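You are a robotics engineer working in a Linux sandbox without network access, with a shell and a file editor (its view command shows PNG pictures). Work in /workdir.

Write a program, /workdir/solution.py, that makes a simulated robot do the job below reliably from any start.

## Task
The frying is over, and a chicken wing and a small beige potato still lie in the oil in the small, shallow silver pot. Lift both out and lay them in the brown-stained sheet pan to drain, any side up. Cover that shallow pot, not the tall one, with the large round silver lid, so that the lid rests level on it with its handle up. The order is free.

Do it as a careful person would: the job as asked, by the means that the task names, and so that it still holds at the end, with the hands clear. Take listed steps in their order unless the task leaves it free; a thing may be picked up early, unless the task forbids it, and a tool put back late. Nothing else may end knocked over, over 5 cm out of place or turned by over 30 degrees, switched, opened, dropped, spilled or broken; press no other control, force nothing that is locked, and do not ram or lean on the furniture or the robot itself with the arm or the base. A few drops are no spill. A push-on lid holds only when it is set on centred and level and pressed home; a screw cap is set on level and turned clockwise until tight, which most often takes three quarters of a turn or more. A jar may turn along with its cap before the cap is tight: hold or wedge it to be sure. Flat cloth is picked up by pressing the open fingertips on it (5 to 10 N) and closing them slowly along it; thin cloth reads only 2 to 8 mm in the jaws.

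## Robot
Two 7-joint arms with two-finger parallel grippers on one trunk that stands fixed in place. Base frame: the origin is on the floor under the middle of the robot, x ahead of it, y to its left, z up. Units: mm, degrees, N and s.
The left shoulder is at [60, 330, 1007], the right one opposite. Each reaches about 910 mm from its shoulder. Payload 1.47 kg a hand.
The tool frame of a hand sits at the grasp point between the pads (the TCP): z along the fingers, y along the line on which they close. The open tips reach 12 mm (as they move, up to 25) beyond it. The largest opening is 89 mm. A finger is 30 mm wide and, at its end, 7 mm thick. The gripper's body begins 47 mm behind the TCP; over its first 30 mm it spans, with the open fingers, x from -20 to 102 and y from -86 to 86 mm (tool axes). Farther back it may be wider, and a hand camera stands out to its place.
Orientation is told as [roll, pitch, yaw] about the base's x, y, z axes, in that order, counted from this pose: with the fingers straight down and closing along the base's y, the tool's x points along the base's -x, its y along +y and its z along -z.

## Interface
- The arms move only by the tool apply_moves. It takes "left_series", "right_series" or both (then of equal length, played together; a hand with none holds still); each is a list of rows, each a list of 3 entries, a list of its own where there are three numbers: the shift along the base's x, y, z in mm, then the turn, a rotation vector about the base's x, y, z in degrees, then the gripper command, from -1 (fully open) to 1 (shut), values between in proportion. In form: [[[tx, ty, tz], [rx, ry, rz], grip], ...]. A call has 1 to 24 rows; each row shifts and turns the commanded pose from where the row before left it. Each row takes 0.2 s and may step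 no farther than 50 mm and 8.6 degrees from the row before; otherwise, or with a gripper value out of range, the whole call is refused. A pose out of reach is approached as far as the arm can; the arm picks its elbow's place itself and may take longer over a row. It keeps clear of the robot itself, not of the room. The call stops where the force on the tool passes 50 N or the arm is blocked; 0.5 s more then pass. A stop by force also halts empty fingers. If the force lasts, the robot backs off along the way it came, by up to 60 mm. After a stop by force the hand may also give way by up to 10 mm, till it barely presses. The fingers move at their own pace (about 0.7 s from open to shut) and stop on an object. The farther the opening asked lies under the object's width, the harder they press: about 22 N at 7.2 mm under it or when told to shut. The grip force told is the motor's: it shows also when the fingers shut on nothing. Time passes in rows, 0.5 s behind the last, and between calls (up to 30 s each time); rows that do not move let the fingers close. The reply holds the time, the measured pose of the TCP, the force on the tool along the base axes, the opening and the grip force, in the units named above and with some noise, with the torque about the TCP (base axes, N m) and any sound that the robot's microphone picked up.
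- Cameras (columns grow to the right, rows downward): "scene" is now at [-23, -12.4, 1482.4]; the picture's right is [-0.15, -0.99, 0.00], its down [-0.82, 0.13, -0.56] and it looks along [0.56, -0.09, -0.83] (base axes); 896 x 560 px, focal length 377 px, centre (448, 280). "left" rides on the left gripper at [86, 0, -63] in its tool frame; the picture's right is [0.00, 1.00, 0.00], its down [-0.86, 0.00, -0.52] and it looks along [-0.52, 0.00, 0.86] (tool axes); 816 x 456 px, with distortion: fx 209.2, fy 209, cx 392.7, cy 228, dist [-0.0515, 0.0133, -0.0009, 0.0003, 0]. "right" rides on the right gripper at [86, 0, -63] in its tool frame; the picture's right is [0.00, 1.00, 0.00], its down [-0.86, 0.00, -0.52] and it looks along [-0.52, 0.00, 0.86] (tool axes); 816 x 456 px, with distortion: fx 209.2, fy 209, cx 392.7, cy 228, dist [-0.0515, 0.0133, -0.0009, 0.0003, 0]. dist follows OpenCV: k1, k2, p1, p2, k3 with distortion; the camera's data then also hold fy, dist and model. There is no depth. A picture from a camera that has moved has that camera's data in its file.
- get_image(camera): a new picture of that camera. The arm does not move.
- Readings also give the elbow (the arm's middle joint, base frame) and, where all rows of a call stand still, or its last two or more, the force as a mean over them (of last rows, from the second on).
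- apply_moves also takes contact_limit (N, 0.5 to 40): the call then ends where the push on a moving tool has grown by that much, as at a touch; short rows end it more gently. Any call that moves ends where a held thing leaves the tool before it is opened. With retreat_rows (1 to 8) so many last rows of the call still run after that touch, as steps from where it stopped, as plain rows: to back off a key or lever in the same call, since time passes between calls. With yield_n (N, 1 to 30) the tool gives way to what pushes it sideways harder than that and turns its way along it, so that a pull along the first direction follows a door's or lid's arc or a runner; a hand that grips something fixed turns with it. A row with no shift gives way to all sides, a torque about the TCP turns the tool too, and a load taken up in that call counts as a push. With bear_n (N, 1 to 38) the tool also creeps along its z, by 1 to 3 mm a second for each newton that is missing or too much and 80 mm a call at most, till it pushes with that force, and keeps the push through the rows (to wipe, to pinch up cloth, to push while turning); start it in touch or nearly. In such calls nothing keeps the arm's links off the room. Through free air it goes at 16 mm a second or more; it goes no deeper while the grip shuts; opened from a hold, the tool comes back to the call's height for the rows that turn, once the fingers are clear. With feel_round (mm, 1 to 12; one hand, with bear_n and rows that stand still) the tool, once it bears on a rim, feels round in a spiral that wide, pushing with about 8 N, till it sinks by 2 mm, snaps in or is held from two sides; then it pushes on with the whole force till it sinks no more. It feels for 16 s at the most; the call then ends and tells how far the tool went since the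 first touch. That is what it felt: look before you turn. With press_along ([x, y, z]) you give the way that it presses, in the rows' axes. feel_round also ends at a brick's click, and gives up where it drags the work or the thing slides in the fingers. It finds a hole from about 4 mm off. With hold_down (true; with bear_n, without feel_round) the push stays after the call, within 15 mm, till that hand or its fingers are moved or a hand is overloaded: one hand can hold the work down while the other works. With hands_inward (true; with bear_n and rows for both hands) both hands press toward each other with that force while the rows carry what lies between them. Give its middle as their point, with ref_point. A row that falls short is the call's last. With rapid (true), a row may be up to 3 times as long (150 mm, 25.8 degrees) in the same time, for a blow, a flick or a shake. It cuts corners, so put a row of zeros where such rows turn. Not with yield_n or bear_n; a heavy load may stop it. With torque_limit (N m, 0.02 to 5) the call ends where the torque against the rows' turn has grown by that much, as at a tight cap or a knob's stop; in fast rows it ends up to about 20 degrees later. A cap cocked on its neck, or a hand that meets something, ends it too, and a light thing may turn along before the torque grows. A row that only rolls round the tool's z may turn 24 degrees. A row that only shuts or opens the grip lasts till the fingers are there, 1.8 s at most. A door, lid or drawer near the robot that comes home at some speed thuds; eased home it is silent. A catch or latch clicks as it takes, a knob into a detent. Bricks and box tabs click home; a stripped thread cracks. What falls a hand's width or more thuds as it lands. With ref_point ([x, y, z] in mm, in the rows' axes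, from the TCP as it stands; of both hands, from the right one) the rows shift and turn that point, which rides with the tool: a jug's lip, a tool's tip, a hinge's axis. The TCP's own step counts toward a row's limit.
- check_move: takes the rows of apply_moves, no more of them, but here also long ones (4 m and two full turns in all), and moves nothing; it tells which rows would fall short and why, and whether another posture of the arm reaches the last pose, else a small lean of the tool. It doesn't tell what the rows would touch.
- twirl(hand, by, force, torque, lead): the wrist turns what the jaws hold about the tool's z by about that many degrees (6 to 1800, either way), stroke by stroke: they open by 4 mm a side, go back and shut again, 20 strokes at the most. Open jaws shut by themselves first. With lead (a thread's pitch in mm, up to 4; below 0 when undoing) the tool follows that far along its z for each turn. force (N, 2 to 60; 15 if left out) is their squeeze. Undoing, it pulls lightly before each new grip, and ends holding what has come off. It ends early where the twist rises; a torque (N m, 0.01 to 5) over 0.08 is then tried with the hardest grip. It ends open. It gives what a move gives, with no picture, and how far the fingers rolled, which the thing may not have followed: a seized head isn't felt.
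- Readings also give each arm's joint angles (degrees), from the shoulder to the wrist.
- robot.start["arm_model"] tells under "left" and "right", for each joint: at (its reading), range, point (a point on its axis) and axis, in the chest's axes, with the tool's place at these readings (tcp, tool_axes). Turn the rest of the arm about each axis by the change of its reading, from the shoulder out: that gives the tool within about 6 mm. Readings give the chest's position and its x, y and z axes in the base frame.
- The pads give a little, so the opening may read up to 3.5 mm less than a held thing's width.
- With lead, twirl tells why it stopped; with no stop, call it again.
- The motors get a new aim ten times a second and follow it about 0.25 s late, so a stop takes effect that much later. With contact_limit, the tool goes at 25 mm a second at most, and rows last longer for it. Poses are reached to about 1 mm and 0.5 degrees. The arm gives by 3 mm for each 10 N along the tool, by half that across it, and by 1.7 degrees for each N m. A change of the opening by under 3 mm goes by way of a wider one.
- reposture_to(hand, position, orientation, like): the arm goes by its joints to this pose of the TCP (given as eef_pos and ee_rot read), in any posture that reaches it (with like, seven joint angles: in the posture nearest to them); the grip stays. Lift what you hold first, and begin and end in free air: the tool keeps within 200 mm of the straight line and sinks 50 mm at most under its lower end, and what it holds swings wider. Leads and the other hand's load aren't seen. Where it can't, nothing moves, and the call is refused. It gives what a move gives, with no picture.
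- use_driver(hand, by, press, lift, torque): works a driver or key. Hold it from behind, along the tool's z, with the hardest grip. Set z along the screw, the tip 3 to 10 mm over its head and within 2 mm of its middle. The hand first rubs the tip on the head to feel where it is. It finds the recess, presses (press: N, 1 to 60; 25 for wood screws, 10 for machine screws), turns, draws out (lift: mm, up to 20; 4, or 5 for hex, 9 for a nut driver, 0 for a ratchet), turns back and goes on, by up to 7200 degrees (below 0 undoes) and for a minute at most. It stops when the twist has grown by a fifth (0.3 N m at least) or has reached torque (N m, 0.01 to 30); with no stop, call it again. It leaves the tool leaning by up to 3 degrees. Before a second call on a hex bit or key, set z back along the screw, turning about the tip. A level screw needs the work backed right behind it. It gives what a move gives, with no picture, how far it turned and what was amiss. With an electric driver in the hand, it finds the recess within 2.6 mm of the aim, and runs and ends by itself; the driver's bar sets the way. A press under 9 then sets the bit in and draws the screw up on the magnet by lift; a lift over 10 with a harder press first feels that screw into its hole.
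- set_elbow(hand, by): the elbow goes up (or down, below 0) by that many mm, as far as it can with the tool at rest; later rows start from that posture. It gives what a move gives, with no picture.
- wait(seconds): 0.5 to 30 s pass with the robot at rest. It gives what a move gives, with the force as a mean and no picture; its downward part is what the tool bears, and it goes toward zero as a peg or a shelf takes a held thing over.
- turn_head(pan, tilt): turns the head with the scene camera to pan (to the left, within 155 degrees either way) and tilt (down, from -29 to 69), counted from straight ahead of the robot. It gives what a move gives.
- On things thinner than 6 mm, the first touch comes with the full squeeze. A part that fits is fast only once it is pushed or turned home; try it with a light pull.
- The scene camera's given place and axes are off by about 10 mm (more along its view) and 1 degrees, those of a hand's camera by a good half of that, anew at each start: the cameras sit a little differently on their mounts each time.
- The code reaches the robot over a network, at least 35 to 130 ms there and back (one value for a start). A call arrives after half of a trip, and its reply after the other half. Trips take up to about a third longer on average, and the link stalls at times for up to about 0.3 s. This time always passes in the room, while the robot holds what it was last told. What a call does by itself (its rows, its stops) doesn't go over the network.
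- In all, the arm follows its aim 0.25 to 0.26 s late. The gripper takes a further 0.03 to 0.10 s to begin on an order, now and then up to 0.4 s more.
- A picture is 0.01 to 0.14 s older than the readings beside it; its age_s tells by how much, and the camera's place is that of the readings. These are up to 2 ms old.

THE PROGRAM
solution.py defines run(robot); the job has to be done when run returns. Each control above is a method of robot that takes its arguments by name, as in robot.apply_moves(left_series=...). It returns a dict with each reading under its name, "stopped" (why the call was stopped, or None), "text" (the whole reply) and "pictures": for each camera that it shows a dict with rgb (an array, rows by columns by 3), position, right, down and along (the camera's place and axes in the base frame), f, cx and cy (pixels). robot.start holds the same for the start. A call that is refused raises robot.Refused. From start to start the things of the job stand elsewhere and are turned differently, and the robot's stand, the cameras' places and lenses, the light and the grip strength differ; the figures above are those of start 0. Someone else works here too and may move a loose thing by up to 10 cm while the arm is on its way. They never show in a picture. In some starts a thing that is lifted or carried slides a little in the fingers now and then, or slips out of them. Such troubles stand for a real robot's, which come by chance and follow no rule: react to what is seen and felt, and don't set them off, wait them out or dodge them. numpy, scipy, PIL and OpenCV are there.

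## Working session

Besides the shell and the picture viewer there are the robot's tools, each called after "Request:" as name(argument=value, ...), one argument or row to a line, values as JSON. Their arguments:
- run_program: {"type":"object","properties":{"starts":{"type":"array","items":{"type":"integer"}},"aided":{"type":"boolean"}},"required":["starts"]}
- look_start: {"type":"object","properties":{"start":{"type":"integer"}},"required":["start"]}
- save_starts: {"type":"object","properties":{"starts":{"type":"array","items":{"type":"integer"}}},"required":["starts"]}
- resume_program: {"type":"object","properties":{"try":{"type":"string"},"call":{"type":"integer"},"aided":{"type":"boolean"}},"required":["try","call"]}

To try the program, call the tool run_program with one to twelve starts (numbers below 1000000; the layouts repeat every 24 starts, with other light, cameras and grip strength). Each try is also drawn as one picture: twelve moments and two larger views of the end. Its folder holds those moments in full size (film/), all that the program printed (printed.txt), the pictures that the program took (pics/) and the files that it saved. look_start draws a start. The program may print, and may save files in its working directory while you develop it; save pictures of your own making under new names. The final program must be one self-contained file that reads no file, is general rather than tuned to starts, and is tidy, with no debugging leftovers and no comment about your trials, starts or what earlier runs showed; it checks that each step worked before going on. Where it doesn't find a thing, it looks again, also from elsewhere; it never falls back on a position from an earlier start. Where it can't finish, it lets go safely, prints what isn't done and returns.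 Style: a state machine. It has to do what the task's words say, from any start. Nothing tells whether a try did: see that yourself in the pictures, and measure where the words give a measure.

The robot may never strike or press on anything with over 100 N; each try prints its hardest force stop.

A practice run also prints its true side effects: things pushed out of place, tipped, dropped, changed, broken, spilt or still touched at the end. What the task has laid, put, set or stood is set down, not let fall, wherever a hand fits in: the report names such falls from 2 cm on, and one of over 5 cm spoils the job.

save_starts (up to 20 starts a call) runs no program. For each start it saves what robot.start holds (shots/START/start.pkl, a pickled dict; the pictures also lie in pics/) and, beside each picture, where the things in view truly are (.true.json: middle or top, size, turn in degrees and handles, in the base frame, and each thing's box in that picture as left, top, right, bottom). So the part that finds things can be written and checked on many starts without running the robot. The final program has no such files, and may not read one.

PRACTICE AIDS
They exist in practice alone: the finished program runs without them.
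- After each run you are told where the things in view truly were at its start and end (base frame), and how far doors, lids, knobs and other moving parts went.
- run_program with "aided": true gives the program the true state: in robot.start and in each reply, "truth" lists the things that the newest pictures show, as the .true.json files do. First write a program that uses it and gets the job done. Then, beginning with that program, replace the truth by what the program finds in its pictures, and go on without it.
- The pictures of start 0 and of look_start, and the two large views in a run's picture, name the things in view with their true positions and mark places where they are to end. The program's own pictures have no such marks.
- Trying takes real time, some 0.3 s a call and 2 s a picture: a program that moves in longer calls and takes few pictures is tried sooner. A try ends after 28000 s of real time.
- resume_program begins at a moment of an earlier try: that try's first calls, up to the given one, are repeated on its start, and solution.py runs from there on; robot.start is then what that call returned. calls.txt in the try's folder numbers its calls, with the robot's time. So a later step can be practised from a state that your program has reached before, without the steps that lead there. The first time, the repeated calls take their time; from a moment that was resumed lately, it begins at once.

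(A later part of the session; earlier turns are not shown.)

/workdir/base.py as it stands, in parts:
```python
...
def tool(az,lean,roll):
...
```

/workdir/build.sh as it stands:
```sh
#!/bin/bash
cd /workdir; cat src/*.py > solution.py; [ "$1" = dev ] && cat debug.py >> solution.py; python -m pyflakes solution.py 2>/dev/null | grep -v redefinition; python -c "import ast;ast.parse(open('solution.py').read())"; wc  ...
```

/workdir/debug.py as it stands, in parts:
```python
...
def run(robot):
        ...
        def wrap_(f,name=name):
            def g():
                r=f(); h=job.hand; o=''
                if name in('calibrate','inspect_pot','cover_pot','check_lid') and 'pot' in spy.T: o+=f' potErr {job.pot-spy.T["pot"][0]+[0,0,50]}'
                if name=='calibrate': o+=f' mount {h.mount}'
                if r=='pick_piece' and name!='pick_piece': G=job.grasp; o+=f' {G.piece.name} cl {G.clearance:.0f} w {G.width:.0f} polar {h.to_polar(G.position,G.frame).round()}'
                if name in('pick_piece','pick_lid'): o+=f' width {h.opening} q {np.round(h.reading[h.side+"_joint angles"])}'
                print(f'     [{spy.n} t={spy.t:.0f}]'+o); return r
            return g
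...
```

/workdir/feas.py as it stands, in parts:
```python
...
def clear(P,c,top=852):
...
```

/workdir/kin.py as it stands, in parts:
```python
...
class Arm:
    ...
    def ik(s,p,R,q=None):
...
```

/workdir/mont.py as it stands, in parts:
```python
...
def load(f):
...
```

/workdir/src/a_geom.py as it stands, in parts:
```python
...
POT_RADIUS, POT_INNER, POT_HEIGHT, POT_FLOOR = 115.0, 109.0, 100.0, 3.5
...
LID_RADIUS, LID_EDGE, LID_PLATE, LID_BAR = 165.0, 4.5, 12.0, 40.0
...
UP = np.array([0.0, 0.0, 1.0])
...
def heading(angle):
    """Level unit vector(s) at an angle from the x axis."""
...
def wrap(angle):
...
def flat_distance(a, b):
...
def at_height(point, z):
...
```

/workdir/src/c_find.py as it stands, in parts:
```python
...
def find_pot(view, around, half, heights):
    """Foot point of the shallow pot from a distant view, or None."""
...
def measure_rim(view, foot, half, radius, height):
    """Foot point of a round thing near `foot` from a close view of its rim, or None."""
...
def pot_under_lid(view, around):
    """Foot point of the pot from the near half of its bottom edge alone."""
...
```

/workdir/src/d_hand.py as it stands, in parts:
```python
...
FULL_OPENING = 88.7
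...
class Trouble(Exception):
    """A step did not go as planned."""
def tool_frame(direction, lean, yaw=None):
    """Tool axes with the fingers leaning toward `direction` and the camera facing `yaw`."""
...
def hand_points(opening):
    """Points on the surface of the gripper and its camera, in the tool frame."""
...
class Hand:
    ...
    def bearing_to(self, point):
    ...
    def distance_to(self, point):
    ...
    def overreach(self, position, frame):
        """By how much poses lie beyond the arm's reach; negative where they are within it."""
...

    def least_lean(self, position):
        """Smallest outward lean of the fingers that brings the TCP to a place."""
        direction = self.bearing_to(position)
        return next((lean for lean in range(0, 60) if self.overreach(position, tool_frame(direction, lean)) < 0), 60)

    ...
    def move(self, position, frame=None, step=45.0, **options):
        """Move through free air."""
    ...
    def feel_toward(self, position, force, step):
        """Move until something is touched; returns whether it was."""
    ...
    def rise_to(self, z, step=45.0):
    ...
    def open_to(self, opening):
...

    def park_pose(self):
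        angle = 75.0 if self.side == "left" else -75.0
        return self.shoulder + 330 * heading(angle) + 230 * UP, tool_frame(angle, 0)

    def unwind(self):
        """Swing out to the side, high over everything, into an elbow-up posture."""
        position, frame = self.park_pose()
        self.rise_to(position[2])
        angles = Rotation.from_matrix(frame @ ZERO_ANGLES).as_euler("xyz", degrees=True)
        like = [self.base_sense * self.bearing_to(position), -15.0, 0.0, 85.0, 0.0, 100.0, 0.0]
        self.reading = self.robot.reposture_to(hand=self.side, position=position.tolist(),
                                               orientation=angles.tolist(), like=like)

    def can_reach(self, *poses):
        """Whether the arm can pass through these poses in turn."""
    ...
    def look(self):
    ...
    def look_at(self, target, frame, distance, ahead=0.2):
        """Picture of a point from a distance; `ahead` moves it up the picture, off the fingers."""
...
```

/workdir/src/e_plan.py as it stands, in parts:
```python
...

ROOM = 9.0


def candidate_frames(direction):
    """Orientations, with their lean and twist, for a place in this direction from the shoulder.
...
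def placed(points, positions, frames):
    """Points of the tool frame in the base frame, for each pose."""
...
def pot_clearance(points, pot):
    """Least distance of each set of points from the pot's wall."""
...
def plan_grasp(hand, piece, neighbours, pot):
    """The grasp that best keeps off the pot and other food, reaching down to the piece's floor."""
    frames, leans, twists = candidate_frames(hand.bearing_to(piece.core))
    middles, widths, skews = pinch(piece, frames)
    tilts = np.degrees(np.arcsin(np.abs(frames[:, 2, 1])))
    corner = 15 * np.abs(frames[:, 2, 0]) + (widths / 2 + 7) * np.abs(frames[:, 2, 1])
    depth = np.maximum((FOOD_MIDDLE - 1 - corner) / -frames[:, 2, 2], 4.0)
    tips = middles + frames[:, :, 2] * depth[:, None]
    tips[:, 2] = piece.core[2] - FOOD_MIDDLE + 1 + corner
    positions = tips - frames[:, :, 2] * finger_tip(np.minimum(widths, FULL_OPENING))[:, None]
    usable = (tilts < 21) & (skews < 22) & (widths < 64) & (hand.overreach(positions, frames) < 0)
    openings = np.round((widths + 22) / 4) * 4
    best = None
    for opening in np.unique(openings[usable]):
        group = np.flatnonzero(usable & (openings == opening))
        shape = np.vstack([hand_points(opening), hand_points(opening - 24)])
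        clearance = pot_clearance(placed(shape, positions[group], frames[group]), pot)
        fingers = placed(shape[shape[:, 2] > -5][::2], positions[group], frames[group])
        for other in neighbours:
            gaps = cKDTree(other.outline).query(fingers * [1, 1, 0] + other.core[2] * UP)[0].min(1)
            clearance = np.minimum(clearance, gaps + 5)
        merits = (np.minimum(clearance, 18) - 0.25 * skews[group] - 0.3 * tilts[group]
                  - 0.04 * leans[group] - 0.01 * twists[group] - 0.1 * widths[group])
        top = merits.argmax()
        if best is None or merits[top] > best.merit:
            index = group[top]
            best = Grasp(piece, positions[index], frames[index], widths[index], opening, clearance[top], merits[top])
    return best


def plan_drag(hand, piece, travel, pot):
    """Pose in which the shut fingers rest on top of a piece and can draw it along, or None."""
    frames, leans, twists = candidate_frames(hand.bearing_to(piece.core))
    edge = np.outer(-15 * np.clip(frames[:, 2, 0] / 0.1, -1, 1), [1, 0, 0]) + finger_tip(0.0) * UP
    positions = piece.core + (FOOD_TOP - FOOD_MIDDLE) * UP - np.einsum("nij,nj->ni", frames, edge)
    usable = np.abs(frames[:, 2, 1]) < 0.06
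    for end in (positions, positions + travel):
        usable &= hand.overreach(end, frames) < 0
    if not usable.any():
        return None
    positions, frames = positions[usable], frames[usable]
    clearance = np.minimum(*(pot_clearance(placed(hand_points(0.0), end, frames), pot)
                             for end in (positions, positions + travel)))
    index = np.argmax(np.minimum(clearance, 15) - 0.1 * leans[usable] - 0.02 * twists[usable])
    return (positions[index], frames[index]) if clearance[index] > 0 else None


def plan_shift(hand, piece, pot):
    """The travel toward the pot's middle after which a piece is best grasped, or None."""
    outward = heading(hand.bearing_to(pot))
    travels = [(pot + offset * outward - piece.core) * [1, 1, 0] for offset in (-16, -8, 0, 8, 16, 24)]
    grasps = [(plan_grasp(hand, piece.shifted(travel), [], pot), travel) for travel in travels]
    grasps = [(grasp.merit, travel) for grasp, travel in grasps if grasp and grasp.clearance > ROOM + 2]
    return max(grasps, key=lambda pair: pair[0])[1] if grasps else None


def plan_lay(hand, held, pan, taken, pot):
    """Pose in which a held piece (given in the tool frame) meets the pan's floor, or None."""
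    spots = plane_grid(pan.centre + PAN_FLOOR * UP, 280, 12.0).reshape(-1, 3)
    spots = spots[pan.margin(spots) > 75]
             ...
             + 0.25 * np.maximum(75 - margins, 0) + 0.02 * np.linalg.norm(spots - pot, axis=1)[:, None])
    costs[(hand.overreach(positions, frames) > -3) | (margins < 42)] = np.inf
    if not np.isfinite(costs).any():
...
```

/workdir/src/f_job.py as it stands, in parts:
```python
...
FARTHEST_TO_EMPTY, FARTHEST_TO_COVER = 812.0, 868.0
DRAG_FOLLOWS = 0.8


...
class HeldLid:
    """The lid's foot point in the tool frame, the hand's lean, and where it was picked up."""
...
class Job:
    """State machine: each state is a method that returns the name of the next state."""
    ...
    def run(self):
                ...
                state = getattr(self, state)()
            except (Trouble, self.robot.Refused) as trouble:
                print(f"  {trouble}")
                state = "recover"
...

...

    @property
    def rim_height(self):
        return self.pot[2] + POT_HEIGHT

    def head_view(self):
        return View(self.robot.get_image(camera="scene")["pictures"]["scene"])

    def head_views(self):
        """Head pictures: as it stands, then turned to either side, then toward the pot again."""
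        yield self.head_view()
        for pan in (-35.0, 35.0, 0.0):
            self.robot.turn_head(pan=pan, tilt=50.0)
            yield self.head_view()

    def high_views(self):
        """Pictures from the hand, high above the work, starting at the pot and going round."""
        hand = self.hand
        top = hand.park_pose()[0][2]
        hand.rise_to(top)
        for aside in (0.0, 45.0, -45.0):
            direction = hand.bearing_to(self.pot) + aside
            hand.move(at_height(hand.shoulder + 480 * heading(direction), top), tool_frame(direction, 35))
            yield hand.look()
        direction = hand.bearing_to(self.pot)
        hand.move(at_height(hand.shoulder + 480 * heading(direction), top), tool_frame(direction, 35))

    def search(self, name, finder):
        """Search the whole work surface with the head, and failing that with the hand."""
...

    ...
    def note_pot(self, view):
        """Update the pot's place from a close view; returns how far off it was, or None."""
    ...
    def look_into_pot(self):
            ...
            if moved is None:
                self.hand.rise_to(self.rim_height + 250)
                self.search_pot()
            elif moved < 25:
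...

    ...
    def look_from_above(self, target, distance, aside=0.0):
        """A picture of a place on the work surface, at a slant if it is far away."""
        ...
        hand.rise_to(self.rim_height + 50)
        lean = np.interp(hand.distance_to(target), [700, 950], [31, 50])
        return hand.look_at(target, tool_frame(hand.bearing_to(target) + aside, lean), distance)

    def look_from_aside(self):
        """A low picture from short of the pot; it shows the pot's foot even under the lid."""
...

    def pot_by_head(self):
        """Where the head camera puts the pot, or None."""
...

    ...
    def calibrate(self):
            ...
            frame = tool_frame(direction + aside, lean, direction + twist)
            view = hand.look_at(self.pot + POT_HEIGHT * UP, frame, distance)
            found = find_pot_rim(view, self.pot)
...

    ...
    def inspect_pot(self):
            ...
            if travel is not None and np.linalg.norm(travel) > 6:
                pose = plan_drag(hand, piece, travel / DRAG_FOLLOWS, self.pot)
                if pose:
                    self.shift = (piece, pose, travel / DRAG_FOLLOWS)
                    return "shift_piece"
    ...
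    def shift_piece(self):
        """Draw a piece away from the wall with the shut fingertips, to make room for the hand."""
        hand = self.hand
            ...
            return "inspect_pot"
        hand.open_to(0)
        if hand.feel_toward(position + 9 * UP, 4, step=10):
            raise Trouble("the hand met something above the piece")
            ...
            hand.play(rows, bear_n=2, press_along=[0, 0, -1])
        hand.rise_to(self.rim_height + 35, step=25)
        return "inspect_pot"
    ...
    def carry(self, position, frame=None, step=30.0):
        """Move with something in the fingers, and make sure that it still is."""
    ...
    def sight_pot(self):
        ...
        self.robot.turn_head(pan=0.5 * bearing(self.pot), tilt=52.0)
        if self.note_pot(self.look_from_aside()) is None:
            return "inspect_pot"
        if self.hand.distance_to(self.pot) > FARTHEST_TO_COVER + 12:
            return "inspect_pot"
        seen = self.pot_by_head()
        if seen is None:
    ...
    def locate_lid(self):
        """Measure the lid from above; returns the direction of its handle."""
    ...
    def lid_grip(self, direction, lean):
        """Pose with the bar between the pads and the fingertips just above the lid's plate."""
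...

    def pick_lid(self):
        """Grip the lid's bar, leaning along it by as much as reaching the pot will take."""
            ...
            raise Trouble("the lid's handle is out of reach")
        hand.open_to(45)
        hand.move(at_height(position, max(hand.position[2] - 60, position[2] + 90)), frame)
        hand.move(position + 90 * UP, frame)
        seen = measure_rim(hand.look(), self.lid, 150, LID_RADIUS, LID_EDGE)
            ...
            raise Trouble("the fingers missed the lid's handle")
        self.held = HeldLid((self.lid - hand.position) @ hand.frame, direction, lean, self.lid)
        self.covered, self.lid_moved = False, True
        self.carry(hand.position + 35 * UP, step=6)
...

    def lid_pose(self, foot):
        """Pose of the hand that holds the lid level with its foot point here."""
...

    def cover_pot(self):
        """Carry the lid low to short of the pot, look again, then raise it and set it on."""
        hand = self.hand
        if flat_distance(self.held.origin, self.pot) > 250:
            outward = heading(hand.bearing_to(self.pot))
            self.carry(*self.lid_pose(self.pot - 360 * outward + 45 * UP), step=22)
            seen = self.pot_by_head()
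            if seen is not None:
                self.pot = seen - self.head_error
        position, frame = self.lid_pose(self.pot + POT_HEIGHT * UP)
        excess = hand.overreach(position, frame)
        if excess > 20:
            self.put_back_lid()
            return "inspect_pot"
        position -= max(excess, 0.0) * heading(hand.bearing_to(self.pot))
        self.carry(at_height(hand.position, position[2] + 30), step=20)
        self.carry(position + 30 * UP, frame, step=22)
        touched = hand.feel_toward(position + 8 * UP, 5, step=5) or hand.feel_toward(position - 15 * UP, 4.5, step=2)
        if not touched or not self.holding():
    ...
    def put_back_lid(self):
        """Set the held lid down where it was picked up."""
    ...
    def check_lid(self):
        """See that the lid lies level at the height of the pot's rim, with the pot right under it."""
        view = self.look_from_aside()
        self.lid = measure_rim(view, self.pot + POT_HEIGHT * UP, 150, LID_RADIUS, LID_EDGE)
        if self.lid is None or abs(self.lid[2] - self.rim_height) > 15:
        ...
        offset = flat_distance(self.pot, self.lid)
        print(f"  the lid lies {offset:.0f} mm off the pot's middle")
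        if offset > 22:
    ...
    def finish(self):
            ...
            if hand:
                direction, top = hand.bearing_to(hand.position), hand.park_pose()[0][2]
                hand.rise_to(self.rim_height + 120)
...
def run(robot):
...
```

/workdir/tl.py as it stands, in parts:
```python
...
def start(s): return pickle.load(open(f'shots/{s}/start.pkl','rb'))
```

View /workdir/runs/012_start0/film.png

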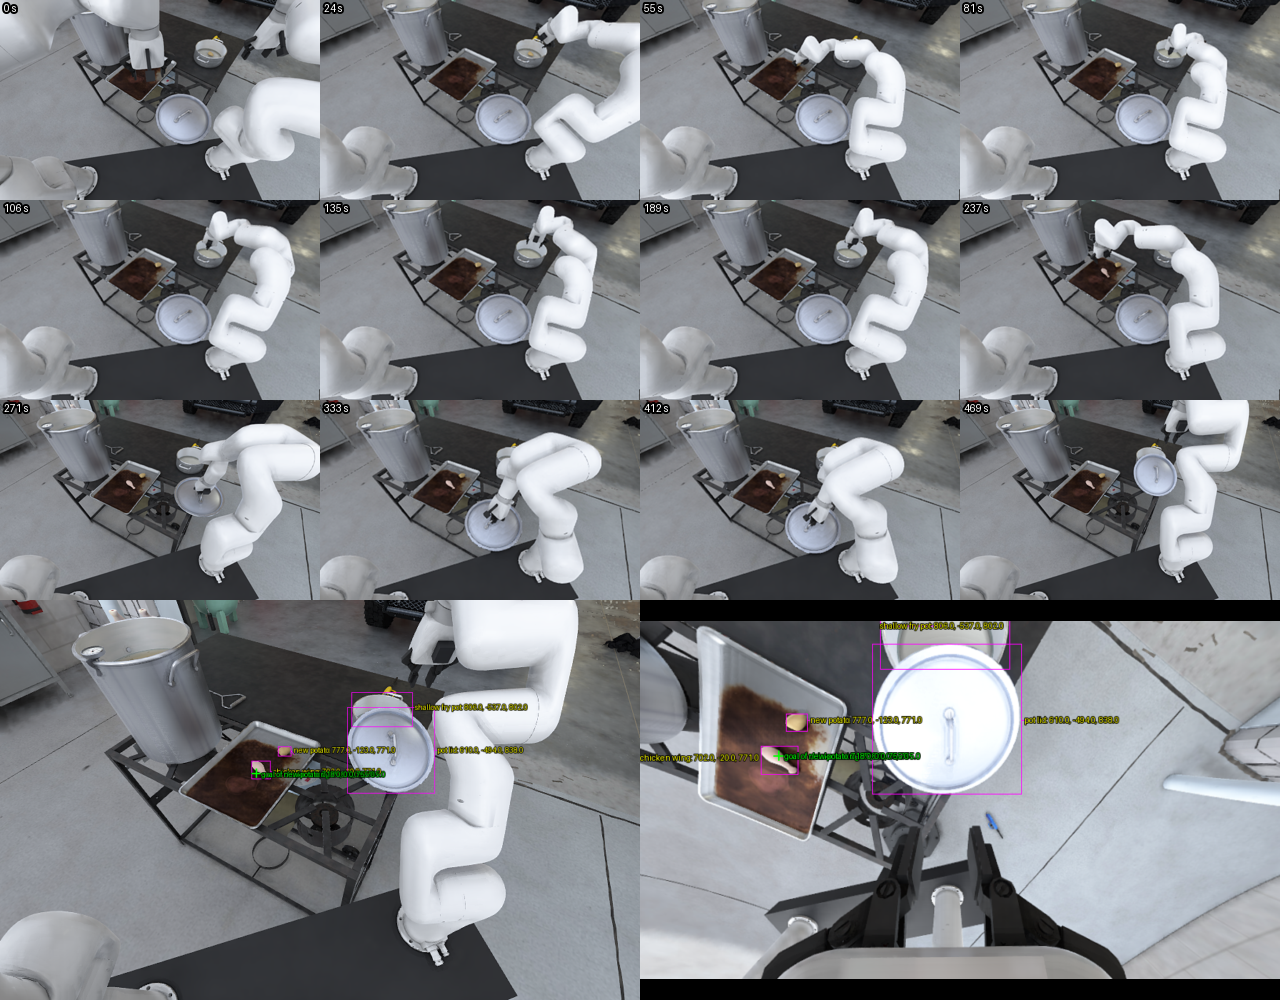

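```bash
cd /workdir; cat > t8.py <<'E'
from data import *
from kin import Arm
from base import tool
st=pickle.load(open('shots/0/start.pkl','rb')); A=Arm(st,'right'); S=A.P[0]
for z in (790,880,1000,1237):
  print('z',z)
  for lean in (0,12,24,36,48,60):
    row=[]
    for r in (250,330,400,480,560,640,720):
        q,e=A.ik(np.array([S[0]+r,S[1],z]),tool(0,lean,0)); row.append('%4d/%4d/%3d%s'%(q[1],q[3],q[5],'*' if e>3 else ' '))
    print('  ',lean,*row)
print(A.ik(S+[85,-319,230],tool(-75,0,0)))
E
python t8.py; python ld.py 012_start0 42 44 52 113 152 168; sed -n 43,50p runs/012_start0/calls.txt; grep -n "bear_n" -B8 -A6 runs/008_start4/*.py 2>/dev/null | head -60
```

```text
z 790
   0  -21/ 172/ 29    -5/ 157/ 27     6/ 143/ 30    18/ 126/ 35    30/ 106/ 43    44/  82/ 53    70/  35/ 73 
   12  -30/ 178/ 15*   -9/ 167/  9     2/ 153/ 11    13/ 137/ 16    25/ 119/ 23    37/  98/ 32    53/  70/ 44 
   24 -113/ 178/ 73*   -7/ 175/-12     3/ 162/ -9    13/ 146/ -3    23/ 129/  3    34/ 110/ 11    47/  87/ 21 
   36 -113/ 178/175*    5/ 178/-41*   10/ 167/-34    17/ 152/-26    25/ 136/-18    34/ 118/ -9    45/  97/  0 
   48  -44/ 178/ 20*   29/ 178/-76*   25/ 168/-61    27/ 154/-50    32/ 139/-39    39/ 122/-29    48/ 103/-19 
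   60  104/ 178/-92*   52/ 173/-92*   42/ 164/-87    39/ 152/-72    41/ 138/-60    46/ 122/-49    54/ 103/-38 
z 880
   0  -40/ 166/ 54   -20/ 152/ 47    -6/ 139/ 46     8/ 122/ 49    22/ 102/ 55    37/  77/ 64    72/  25/ 90*
   12  -54/ 176/ 46   -28/ 163/ 33   -13/ 150/ 30     1/ 134/ 31    15/ 116/ 36    29/  95/ 43    46/  66/ 54 
   24  -78/ 178/ 46*  -35/ 173/ 18   -17/ 160/ 12    -2/ 145/ 12    11/ 128/ 16    24/ 109/ 22    38/  85/ 31 
   36 -113/ 178/ 69*  -38/ 178/  0*  -16/ 169/ -8    -1/ 153/ -8    10/ 137/ -4    22/ 119/  2    35/  98/ 10 
   48 -113/ 178/ 80*  -37/ 178/-22*   -7/ 174/-34     4/ 159/-31    14/ 143/-25    24/ 125/-18    36/ 106/-10 
   60 -113/ 178/175*    4/ 178/-72*   10/ 175/-65    15/ 160/-56    22/ 145/-48    30/ 128/-39    40/ 109/-30 
z 1000
   0  -46/ 149/ 77   -28/ 138/ 70   -14/ 126/ 67     0/ 110/ 68    16/  90/ 73    35/  61/ 82    65/  25/113*
   12  -59/ 158/ 69   -39/ 148/ 58   -23/ 138/ 53    -7/ 123/ 52     7/ 106/ 54    23/  84/ 60    45/  48/ 73 
   24  -73/ 167/ 62   -49/ 159/ 46   -31/ 149/ 38   -14/ 135/ 35     0/ 119/ 35    15/ 100/ 39    32/  75/ 47 
   36  -90/ 177/ 57   -59/ 169/ 33   -37/ 159/ 22   -19/ 146/ 16    -3/ 131/ 16    10/ 113/ 19    25/  92/ 25 
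   48 -113/ 178/ 60*  -67/ 178/ 19*  -40/ 169/  2   -19/ 155/ -3    -3/ 140/ -4    10/ 123/ -1    23/ 103/  4 
   60 -113/ 178/ 59*  -95/ 178/ 20*  -35/ 176/-21   -14/ 161/-27     0/ 146/-26    12/ 129/-22    25/ 110/-15 
z 1237
   0  -32/ 100/112   -19/  90/108    -5/  77/108    13/  54/112    40/  25/137*   32/  25/126*   28/  25/118*
   12  -42/ 109/101   -29/ 102/ 95   -17/  93/ 92    -1/  77/ 92    18/  50/ 98    50/  42/-92*   36/  25/111*
   24  -53/ 119/ 89   -40/ 114/ 81   -28/ 107/ 76   -13/  94/ 74     2/  77/ 75    24/  47/ 83    46/  25/105*
   36  -63/ 130/ 77   -50/ 126/ 67   -37/ 120/ 61   -22/ 109/ 56    -7/  95/ 55     9/  76/ 58    33/  39/ 70 
   48  -74/ 140/ 65   -59/ 137/ 53   -45/ 132/ 45   -29/ 123/ 38   -14/ 110/ 36     1/  94/ 36    18/  71/ 42 
   60  -84/ 151/ 53   -67/ 148/ 38   -51/ 143/ 27   -34/ 134/ 19   -18/ 122/ 16    -2/ 106/ 16    13/  87/ 19 
(array([-75.1, -19. ,   0. ,  90.4,  -0. , 108.6,  -0.1]), np.float64(0.0013844324450258227))
43 70.7 s apply_moves
44 70.8 s get_image
45 72.2 s apply_moves
46 75.1 s apply_moves
47 77.2 s apply_moves
48 81.4 s apply_moves
49 82.9 s apply_moves
50 84.2 s apply_moves
66-            dq*=min(1,.3/np.abs(dq).max())
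67-            q=np.clip(q+np.degrees(dq),s.lim[:,0]+3,s.lim[:,1]-3); q[3]=max(q[3],25)
68-            if np.abs(dq).max()<1e-4: break
69-        return q,np.linalg.norm(e)*300
70-def run(robot):
71-    b=Bot(robot); h='left'; b.grip[h]=1
72-    R=tool(8,18,0); T=np.array([838-4,452,790.]); p=T-R[:,2]*25
73-    b.move(h,p+[0,0,15],R); b.move(h,p-[0,0,10],R,contact_limit=2)
74:    r=robot.apply_moves(**{h+'_series':[[[3,0,0],[0,0,4],1]]*8},bear_n=2); b.last=r; print(r[h+'_contact_force'],tr(b,'wing'))
75-    b.move(h,b.pose(h)[0]+[-20,0,130],b.pose(h)[1],g=1); b.pic(h,'a0'); t=b.r.get_image(camera=h)['truth']; b.last['truth']=t; w=tr(b,'wing'); print(w)
76-    v=-rv([0,0,w['yaw']])[:,0]; G=np.array(w['centre'])+19*v; G[2]=773
77-    z=tool(20,24,0)[:,2]; y=np.cross([0,0,1],v); y-=z*(y@z); y/=np.linalg.norm(y)
78-    if np.cross(y,z)[2]<0: y=-y
79-    R=np.array([np.cross(y,z),y,z]).T; p=G-z*16; up=np.array([0,0,1])-y*y[2]
80-    b.move(h,p+up*120,R,g=gw(62)); b.move(h,p+up*35,R); b.move(h,p,R,contact_limit=3); b.pic(h,'a1')
```

View /workdir/v.png

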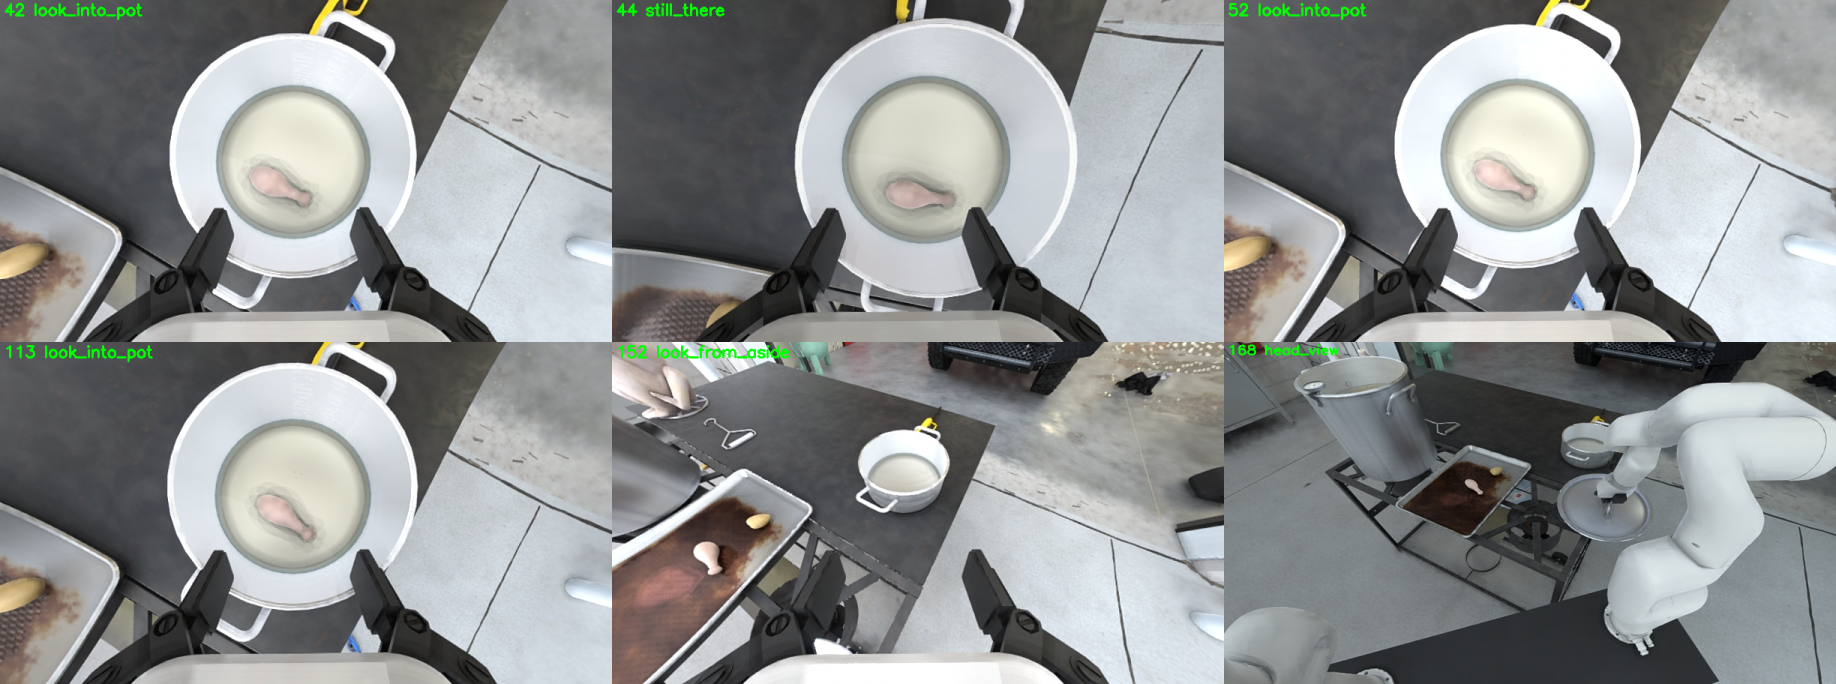

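```bash
cd /workdir; python - <<'E'
def sub(s,a,b,new):
    i=s.index(a); j=s.index(b,i); return s[:i]+new+s[j:]
def rep(s,a,b):
    assert a in s,a; return s.replace(a,b)
f='src/e_plan.py'; s=open(f).read()
s=sub(s,'def plan_drag','def plan_shift','''def plan_push(hand, piece, travel, pot):
    """Pose with the fingertips just behind a piece, from which they can push it along, or None."""
    way = travel / np.linalg.norm(travel)
    aside = np.cross(UP, way)
    middle = piece.outline.mean(0)
    offsets = piece.outline - middle
    behind = middle + way * (offsets @ way)[np.abs(offsets @ aside) < 14].min(initial=0.0)
    frames, leans, twists = candidate_frames(hand.bearing_to(piece.core))
    shape = hand_points(PUSH_OPENING)
    tips = shape[shape[:, 2] > shape[:, 2].max() - 1] @ np.swapaxes(frames, 1, 2)
    lowest = tips[..., 2].min(1)
    low = tips[..., 2] < lowest[:, None] + 5
    front = np.where(low, tips @ way, -np.inf).max(1)
    beside = (low * (tips @ aside)).sum(1) / low.sum(1)
    positions = behind - np.outer(front + 1, way) - np.outer(beside, aside) + np.outer(5 - lowest, UP)
    usable = (np.abs(frames[:, 2, 1]) < 0.15) & hand.suits(positions, frames) & hand.suits(positions + travel, frames)
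    if not usable.any():
        return None
    positions, frames = positions[usable], frames[usable]
    clearance = np.minimum(*(pot_clearance(placed(shape, end, frames), pot) for end in (positions, positions + travel)))
    index = np.argmax(np.minimum(clearance, 10) - 0.05 * leans[usable] - 0.01 * twists[usable]
                      - 8 * np.abs(frames[:, :, 1] @ way))
    return (positions[index], frames[index]) if clearance[index] > 0 else None


''')
s=rep(s,"ROOM = 9.0\n","ROOM = 9.0\nPUSH_OPENING = 12.0\n")
s=rep(s,"(hand.overreach(positions, frames) < 0)\n    openings","hand.suits(positions, frames)\n    openings")
s=rep(s,"costs[(hand.overreach(positions, frames) > -3) | (margins < 42)]","costs[~hand.suits(positions, frames) | (margins < 42)]")
open(f,'w').write(s)

f='src/d_hand.py'; s=open(f).read()
s=rep(s,"    def least_lean(",'''    def excess_lean(self, position, frame):
        """Degrees by which the fingers point outward too far; beyond that the wrist may flip over."""
        offset = (position - self.shoulder)[..., :2]
        radius = np.linalg.norm(offset, axis=-1)
        outward = np.degrees(np.arcsin(np.sum(frame[..., :2, 2] * offset, -1) / radius))
        allowed = np.interp(radius, [330, 560, 720, 840, 900], [8, 17, 27, 44, 60])
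        return outward - allowed - 0.12 * (position[..., 2] - self.shoulder[2] + 217)

    def suits(self, position, frame):
        return (self.overreach(position, frame) < 0) & (self.excess_lean(position, frame) < 0)

    def least_lean(''')
s=rep(s,"    def park_pose(self):",'''    @property
    def flipped(self):
        angles = self.reading[f"{self.side}_joint angles"]
        return abs(angles[4]) > 110 or angles[5] < -5

    def stand_high(self, direction):
        """Hold the hand above everything on the work surface, its camera looking this way."""
        top = self.park_pose()[0][2]
        self.open_to(FULL_OPENING)
        self.rise_to(top - 200)
        if self.flipped:
            self.unwind()
        self.move(self.shoulder + 450 * heading(self.bearing_to(self.position)) + (top - self.shoulder[2]) * UP,
                  tool_frame(self.bearing_to(self.position), 35))
        self.move(at_height(self.shoulder + 450 * heading(direction), top), tool_frame(direction, 35))

    def park_pose(self):''')
s=rep(s,"like = [self.base_sense * self.bearing_to(position), -15.0, 0.0, 85.0, 0.0, 100.0, 0.0]","like = [self.base_sense * self.bearing_to(position), -19.0, 0.0, 90.0, 0.0, 109.0, 0.0]")
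open(f,'w').write(s)

f='src/f_job.py'; s=open(f).read()
s=rep(s,"DRAG_FOLLOWS = 0.8\n","")
s=sub(s,"        hand = self.hand\n        top = hand.park_pose()[0][2]\n        hand.rise_to(top)\n        for aside","    def search(",'''        for aside in (0.0, 45.0, -45.0):
            self.hand.stand_high(self.hand.bearing_to(self.pot) + aside)
            yield self.hand.look()
        self.hand.stand_high(self.hand.bearing_to(self.pot))

''')
s=rep(s,'''                self.hand.rise_to(self.rim_height + 250)
''','''                self.hand.stand_high(self.hand.bearing_to(self.pot))
''')
s=rep(s,"[700, 950], [31, 50])","[400, 700, 950], [18, 31, 42])")
s=sub(s,"    def look_from_aside","    def pot_by_head","")
s=sub(s,"        top = hand.park_pose()[0][2]\n        direction = hand.bearing_to(self.pot)","            view = hand.look_at(self.pot + POT_HEIGHT * UP, frame, distance)",'''        direction = hand.bearing_to(self.pot)
        hand.stand_high(direction)
        pictures, centres = [], []
        for aside, lean, distance in ((0, 32, 260), (-62, 55, 230), (0, 32, 190), (62, 55, 230)):
            frame = tool_frame(direction + aside, lean)
''')
s=rep(s,'''plan_drag(hand, piece, travel / DRAG_FOLLOWS, self.pot)''','plan_push(hand, piece, travel, self.pot)')
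s=rep(s,"(piece, pose, travel / DRAG_FOLLOWS)","(piece, pose, travel)")
s=sub(s,"        hand.open_to(0)\n        if hand.feel_toward(position + 9","        hand.rise_to(self.rim_height + 35, step=25)",'''        hand.open_to(PUSH_OPENING)
        if hand.feel_toward(position + 20 * UP, 4, step=10):
            raise Trouble("the hand met something above the piece")
        hand.feel_toward(position, 2, step=2.5)
        hand.feel_toward(hand.position + travel * (1 + 3 / np.linalg.norm(travel)), 10, step=4)
''')
s=rep(s,"Draw a piece away from the wall with the shut fingertips","Push a piece away from the wall with the fingertips")
s=rep(s,'''        if self.note_pot(self.look_from_aside()) is None:
            return "inspect_pot"
''','''        self.hand.stand_high(self.hand.bearing_to(self.pot))
        seen = find_pot(self.hand.look(), self.pot, 150, [self.pot[2]])
        if seen is None or flat_distance(seen, self.pot) > 12:
            return "inspect_pot"
''')
s=sub(s,"        if self.hand.distance_to(self.pot) > FARTHEST_TO_COVER + 12","        seen = self.pot_by_head()","")
s=sub(s,"    def pick_lid","        hand.open_to(45)",'''    def lid_route(self, held):
        """Poses of the hand with the lid: low and short of the pot, over the pot, and on it."""
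        hand = self.hand
        radial = hand.bearing_to(self.pot)
        short = self.pot - 360 * heading(radial) + 45 * UP
        aside = np.copysign(65, wrap(held.direction - hand.bearing_to(held.origin)))
        sideways, outward = tool_frame(radial + aside, held.lean), tool_frame(radial, held.lean)
        on_pot = self.pot + POT_HEIGHT * UP - outward @ held.foot
        on_pot -= np.clip(hand.overreach(on_pot, outward), 0, 20) * heading(radial)
        return (short - sideways @ held.foot, sideways), (on_pot + 30 * UP, outward), (on_pot, outward)

    def plan_lid_grip(self, bar):
        """A grip that leans along the bar by as much as reaching the pot takes, and gets there."""
        hand = self.hand
        over_pot = self.pot + (POT_HEIGHT + LID_BAR) * UP
        radial = hand.bearing_to(self.lid)
        options = []
        for spare in (10, -10):
            lean = hand.least_lean(over_pot + spare * heading(hand.bearing_to(self.pot)))
            for direction in (bar, bar + 180):
                position, frame = self.lid_grip(direction, lean)
                rank = (hand.excess_lean(position, frame) > 3, spare < 0, abs(wrap(direction - radial)))
                options.append((rank, position, frame, HeldLid((self.lid - position) @ frame, direction, lean, self.lid)))
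        for _, position, frame, held in sorted(options, key=lambda option: option[0]):
            route = self.lid_route(held)[self.lid_is_near_pot():]
            if hand.can_reach((position + 90 * UP, frame), (position, frame), (position + 35 * UP, frame), *route):
                return position, frame, held
        raise Trouble("no grip on the lid's handle reaches the pot")

    def lid_is_near_pot(self):
        return bool(flat_distance(self.lid, self.pot) < 250)

    def pick_lid(self):
        """Feel for the lid's plate with the bar between the fingers, grip the bar and lift."""
        hand = self.hand
        position, frame, held = self.plan_lid_grip(self.locate_lid())
''')
s=rep(s,"        hand.move(at_height(position, max(hand.position[2] - 60, position[2] + 90)), frame)\n","")
s=rep(s,"        self.held = HeldLid((self.lid - hand.position) @ hand.frame, direction, lean, self.lid)\n","        self.held = held\n")
s=sub(s,"    def lid_pose","        touched = hand.feel_toward(position + 8",'''    def cover_pot(self):
        """Carry the lid low to short of the pot, look again, then raise it and set it on."""
        hand = self.hand
        if not self.lid_is_near_pot():
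            self.carry(*self.lid_route(self.held)[0], step=22)
            seen = self.pot_by_head()
            if seen is not None and flat_distance(seen - self.head_error, self.pot) > 8:
                self.pot = seen - self.head_error
        _, over_pot, (position, frame) = self.lid_route(self.held)
        if hand.overreach(position, frame) > 3:
            self.put_back_lid()
            return "inspect_pot"
        self.carry(at_height(hand.position, over_pot[0][2]), step=20)
        self.carry(*over_pot, step=22)
''')
s=sub(s,"        view = self.look_from_aside()\n        self.lid = measure_rim","        print(f\"  the lid lies",'''        view = self.look_from_above(self.pot + POT_HEIGHT * UP, 300)
        self.lid = measure_rim(view, self.pot + POT_HEIGHT * UP, 150, LID_RADIUS, LID_EDGE)
        if self.lid is None or abs(self.lid[2] - self.rim_height) > 12:
            print("  the lid is not on the pot")
            return "pick_lid"
        self.hand.stand_high(self.hand.bearing_to(self.pot))
        self.pot = pot_under_lid(self.head_view(), self.pot + self.head_error) - self.head_error
        offset = flat_distance(self.pot, self.lid)
''')
s=sub(s,"                direction, top = hand.bearing_to(hand.position)","        except (Trouble, self.robot.Refused) as trouble:\n            print(f\"the hand","                hand.stand_high(hand.bearing_to(hand.position))\n")
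open(f,'w').write(s)
s=open('debug.py').read()
s=rep(s,"                print(f'     [{spy.n}","                if h and (h.flipped or h.reading[h.side+'_joint angles'][5]<12): o+=f' WRIST {np.round(h.reading[h.side+\"_joint angles\"])}'\n                print(f'     [{spy.n}")
s=rep(s,"def run(robot):","_print=print; _buf=[]\ndef print(*a):\n    t=' '.join(map(str,a))\n    if t in Job.VISITS: _buf.append(t); return\n    _print(*_buf,t.strip() if t.strip()[0]=='[' else t); _buf.clear()\ndef run(robot):")
open('debug.py','w').write(s)
E
./build.sh dev
```

```text
1333 solution.py
```

Request:
run_program(
  starts=[0,4,14],
  aided=true,
)

```text
start 0: the program ran to its end; ended at 249 s after 160 calls; force stops 0; side effects: none; picture: runs/013_start0/film.png
truly, at the start (base frame, mm): chicken wing middle [773.0, -508.0, 772.0], turned -135.0 degrees; stained sheet pan top [718.0, 0.0, 755.0], turned -135.0 degrees; new potato middle [838.0, -575.0, 771.0], turned -135.0 degrees; pot lid middle [316.0, -210.0, 775.0], turned -64.0 degrees; shallow fry pot middle [806.0, -537.0, 802.0], turned -45.0 degrees
truly, at the end (base frame, mm): chicken wing middle [699.0, -24.0, 772.0], turned -148.0 degrees; stained sheet pan top [718.0, 0.0, 755.0], turned -135.0 degrees; new potato middle [775.0, -122.0, 771.0], turned -62.0 degrees; pot lid middle [800.0, -527.0, 875.0], turned 165.0 degrees; shallow fry pot middle [802.0, -528.0, 802.0], turned -41.0 degrees
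truly, parts that move: yellow lighter trigger slides from 0 (shut) to 9 (open) mm: -0 at the start, -0 to -0 on the way, -0 at the end; thermometer spring clip turns from -8 (shut) to 30 (open) degrees: -5.7 at the start, -5.7 to -5.7 on the way, -5.7 at the end
survey [5 t=10]
calibrate [15 t=27] potErr [-0.7  0.2 -1.5] mount [ 1.  -6.4  1.9 -0.9  0.7  0.1]
inspect_pot [18 t=32] potErr [ 0.2 -0.2 -1.5] potato cl 23 w 47 polar [805. -17. 783. -16. -28. -28.]
pick_piece [29 t=50] width 51.3 q [-14.  57.   3.  48. -26.  50.  44.]
lay_piece [37 t=67]
check_pan   in the pan: ['potato']
[41 t=71]
inspect_pot [43 t=75] potErr [ 0.3 -0.3 -1.5]
draw_pot    ~ wing [ 773. -508.  772.] -> [ 734. -500.  772.] yaw -132.0 tilt 14 call 50
   ~ pot [ 806. -537.  802.] -> [ 768. -528.  802.] yaw -43.0 tilt 0 call 50
[52 t=92]
inspect_pot   no way to reach the food in the pot
recover [56 t=98]
inspect_pot   no way to reach the food in the pot
recover [59 t=101]
inspect_pot   no way to reach the food in the pot
recover [62 t=103]
inspect_pot   no way to reach the food in the pot
recover [65 t=106]
inspect_pot   no way to reach the food in the pot
recover [68 t=109]
inspect_pot   no way to reach the food in the pot
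recover [71 t=112]
inspect_pot   no way to reach the food in the pot
recover [74 t=115]
inspect_pot [76 t=116] potErr [-0.   0.4 -1.5] WRIST [-30.  26.  13. 112. -23.  10.  18.]
shift_piece    ~ wing [ 734. -500.  772.] -> [ 754. -540.  772.] yaw -151.0 tilt 13 call 82
[83 t=130]
inspect_pot [86 t=133] potErr [-0.2  0.7 -1.5] wing cl 22 w 37 polar [737. -16. 782.   9.  -8.  42.] WRIST [-32.  26.  16. 112. -24.  10.  18.]
pick_piece [97 t=150] width 33.6 q [-28.  62.  29.  35. -17.  77. -39.]
lay_piece [105 t=166]
check_pan   in the pan: ['potato', 'wing']
[109 t=170]
inspect_pot [111 t=174] potErr [-0.2  0.2 -1.5] WRIST [-28.  26.  12. 112. -19.   9.  14.]
return_pot    ~ pot [ 768. -528.  802.] -> [ 802. -528.  802.] yaw -41.0 tilt 0 call 118
[120 t=189]
inspect_pot [123 t=194] potErr [ 0.1  0.3 -1.5]
return_pot [123 t=194]
sight_pot [129 t=200]
pick_lid [141 t=219] width 7.6 q [  15.  -20.   -1.  162.   25.   44. -120.]
cover_pot [149 t=234] potErr [ 0.1  0.3 -1.5]
check_lid   the lid lies 10 mm off the pot's middle
[155 t=241] potErr [ 8.1  0.3 -1.5]
check_pan   in the pan: ['potato', 'wing']
[157 t=244]
done

start 4: the program ran to its end; ended at 263 s after 153 calls; force stops 0; side effects: none; picture: runs/013_start4/film.png
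truly, at the start (base frame, mm): stained sheet pan top [408.0, 758.0, 755.0], turned -90.0 degrees; new potato middle [899.0, 436.0, 771.0], turned -90.0 degrees; pot lid middle [442.0, 305.0, 775.0], turned -56.0 degrees; shallow fry pot middle [850.0, 440.0, 802.0], turned 0.0 degrees; stained sheet pan middle [408.0, 758.0, 765.0], turned -89.0 degrees
truly, at the end (base frame, mm): chicken wing middle [419.0, 708.0, 771.0], turned 50.0 degrees; stained sheet pan top [408.0, 758.0, 755.0], turned -90.0 degrees; new potato middle [534.0, 688.0, 771.0], turned -35.0 degrees; pot lid middle [843.0, 455.0, 875.0], turned -171.0 degrees; shallow fry pot middle [844.0, 456.0, 802.0], turned 6.0 degrees
truly, parts that move: yellow lighter trigger slides from 0 (shut) to 9 (open) mm: -0 at the start, -0 to -0 on the way, -0 at the end; thermometer spring clip turns from -8 (shut) to 30 (open) degrees: -5.7 at the start, -5.7 to -5.7 on the way, -5.7 at the end
survey [5 t=10]
calibrate [15 t=28] potErr [-0.4  0.2  0.3] mount [-2.4 -1.9 -4.2  0.   0.5  0. ]
inspect_pot [18 t=33] potErr [0.4 0.1 0.3] potato cl 18 w 48 polar [834.   7. 784.  -9. -35. -14.]
pick_piece [29 t=50] width 50.9 q [-22.  65.  32.  42. -22.  43. -10.]
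lay_piece [37 t=67]
check_pan   in the pan: ['potato']
[41 t=71]
inspect_pot [43 t=75] potErr [0.5 0.2 0.3]
draw_pot    ~ wing [806. 437. 772.] -> [768. 410. 772.] yaw -87.0 tilt 14 call 50
   ~ pot [850. 440. 802.] -> [811. 415. 802.] yaw 2.0 tilt 0 call 50
[52 t=93]
inspect_pot [55 t=98] potErr [0.2 0.2 0.3] WRIST [-20.  28.  14. 107. -22.  12.  17.]
draw_pot    ~ wing [768. 410. 772.] -> [729. 383. 772.] yaw -85.0 tilt 14 call 62
   ~ pot [811. 415. 802.] -> [772. 389. 802.] yaw 4.0 tilt 0 call 62
[64 t=116]
inspect_pot [67 t=121] potErr [-0.   0.6  0.3] WRIST [-20.  22.  15. 117. -23.   8.  19.]
shift_piece    ~ wing [729. 383. 772.] -> [766. 380. 771.] yaw -88.0 tilt 23 call 73
[74 t=136]
inspect_pot [77 t=139] potErr [-0.   0.7  0.3] wing cl 17 w 36 polar [709.   6. 784.  -7.  -4. -91.] WRIST [-21.  22.  15. 117. -23.   8.  18.]
pick_piece [88 t=157] width 32.7 q [-22.  58.  37.  44. -24.  80. -84.]
lay_piece [96 t=174]
check_pan   in the pan: ['potato', 'wing']
[100 t=178]
inspect_pot [102 t=182] potErr [-0.1  1.2  0.3] WRIST [-24.  22.  18. 116. -25.  10.  18.]
return_pot    ~ pot [772. 389. 802.] -> [829. 443. 802.] yaw 6.0 tilt 0 call 109
   ~ pot [829. 443. 802.] -> [844. 456. 802.] yaw 6.0 tilt 0 call 110
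[112 t=202]
inspect_pot [115 t=208] potErr [-0.1 -0.1  0.3]
return_pot [115 t=208]
sight_pot [121 t=214]
pick_lid [133 t=234] width 7.9 q [-91. -48.  98. 128.  31.  66. 110.]
cover_pot [142 t=249] potErr [-0.1 -0.1  0.3]
check_lid   the lid lies 9 mm off the pot's middle
[148 t=255] potErr [-8.1  3.9  0.3]
check_pan   in the pan: ['potato', 'wing']
[150 t=258]
done

start 14: the program ran to its end; ended at 273 s after 161 calls; force stops 0; side effects: none; picture: runs/013_start14/film.png
truly, at the start (base frame, mm): stained sheet pan top [707.0, 328.0, 755.0], turned 43.0 degrees; new potato middle [944.0, -328.0, 771.0], turned -135.0 degrees; pot lid middle [508.0, -41.0, 775.0], turned 111.0 degrees; shallow fry pot middle [912.0, -290.0, 802.0], turned -45.0 degrees; stained sheet pan middle [707.0, 328.0, 765.0], turned 44.0 degrees
truly, at the end (base frame, mm): chicken wing middle [613.0, 305.0, 771.0], turned -100.0 degrees; stained sheet pan top [707.0, 328.0, 755.0], turned 43.0 degrees; new potato middle [748.0, 193.0, 771.0], turned -43.0 degrees; pot lid middle [907.0, -310.0, 875.0], turned 2.0 degrees; shallow fry pot middle [906.0, -309.0, 802.0], turned -54.0 degrees
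truly, parts that move: yellow lighter trigger slides from 0 (shut) to 9 (open) mm: -0 at the start, -0 to -0 on the way, -0 at the end
survey [5 t=10]
calibrate [15 t=29] potErr [-1.3 -0.3 -5.4] mount [-0.4 -4.4 20.1 -0.7  0.  -0.6]
inspect_pot [18 t=34] potErr [-0.6 -0.9 -5.4]
draw_pot    ~ wing [ 879. -261.  772.] -> [ 806. -268.  772.] yaw -136.0 tilt 14 call 25
   ~ potato [ 944. -328.  771.] -> [ 873. -331.  773.] yaw -136.0 tilt 12 call 25
   ~ pot [ 912. -290.  802.] -> [ 839. -297.  802.] yaw -47.0 tilt 0 call 25
[27 t=51]
inspect_pot [30 t=55] potErr [-0.1 -1.1 -5.4] potato cl 19 w 51 polar [803.   0. 784. -14. -24. -56.]
pick_piece [41 t=72] width 52.0 q [  2.  63.   5.  37. -24.  58.  68.]
lay_piece [51 t=92]
check_pan   in the pan: ['potato']
[55 t=95]
inspect_pot [57 t=100] potErr [-0.2 -1.1 -5.4]
draw_pot    ~ wing [ 805. -268.  772.] -> [ 764. -273.  772.] yaw -139.0 tilt 14 call 64
   ~ pot [ 838. -297.  802.] -> [ 796. -304.  802.] yaw -49.0 tilt 0 call 64
[66 t=116]
inspect_pot [69 t=121] potErr [-0.1 -0.4 -5.4] WRIST [-11.  26.  13. 113. -20.   9.  15.]
shift_piece    ~ wing [ 764. -273.  772.] -> [ 770. -300.  772.] yaw -142.0 tilt 14 call 75
[76 t=136]
inspect_pot [79 t=141] potErr [-0.4 -0.3 -5.4] wing cl 17 w 36 polar [723.   3. 781.  14.  -8.  35.] WRIST [-11.  26.  12. 112. -19.   9.  14.]
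pick_piece [90 t=157] width 33.1 q [-14.  57.  29.  46. -11.  74. -34.]
lay_piece [104 t=184]
check_pan   in the pan: ['potato', 'wing']
[108 t=188]
inspect_pot [110 t=192] potErr [-0.7 -0.5 -5.4] WRIST [ -5.  25.   7. 112. -12.   9.   9.]
return_pot    ~ pot [ 796. -304.  802.] -> [ 876. -308.  802.] yaw -54.0 tilt 0 call 117
   ~ pot [ 876. -308.  802.] -> [ 906. -309.  802.] yaw -54.0 tilt 0 call 118
[120 t=212]
inspect_pot [123 t=216] potErr [-0.1 -0.5 -5.4]
return_pot [123 t=216]
sight_pot [129 t=222]
pick_lid    ~ lid [508. -41. 775.] -> [504. -43. 775.] yaw 112.0 tilt 0 call 140
[141 t=241] width 8.1 q [  -5.   27.   26.  114.   39.   51. -121.]
cover_pot [150 t=257] potErr [-0.1 -0.5 -5.4]
check_lid   the lid lies 11 mm off the pot's middle
[156 t=263] potErr [11.9 -4.5 -5.4]
check_pan   in the pan: ['potato', 'wing']
[158 t=267]
done
```

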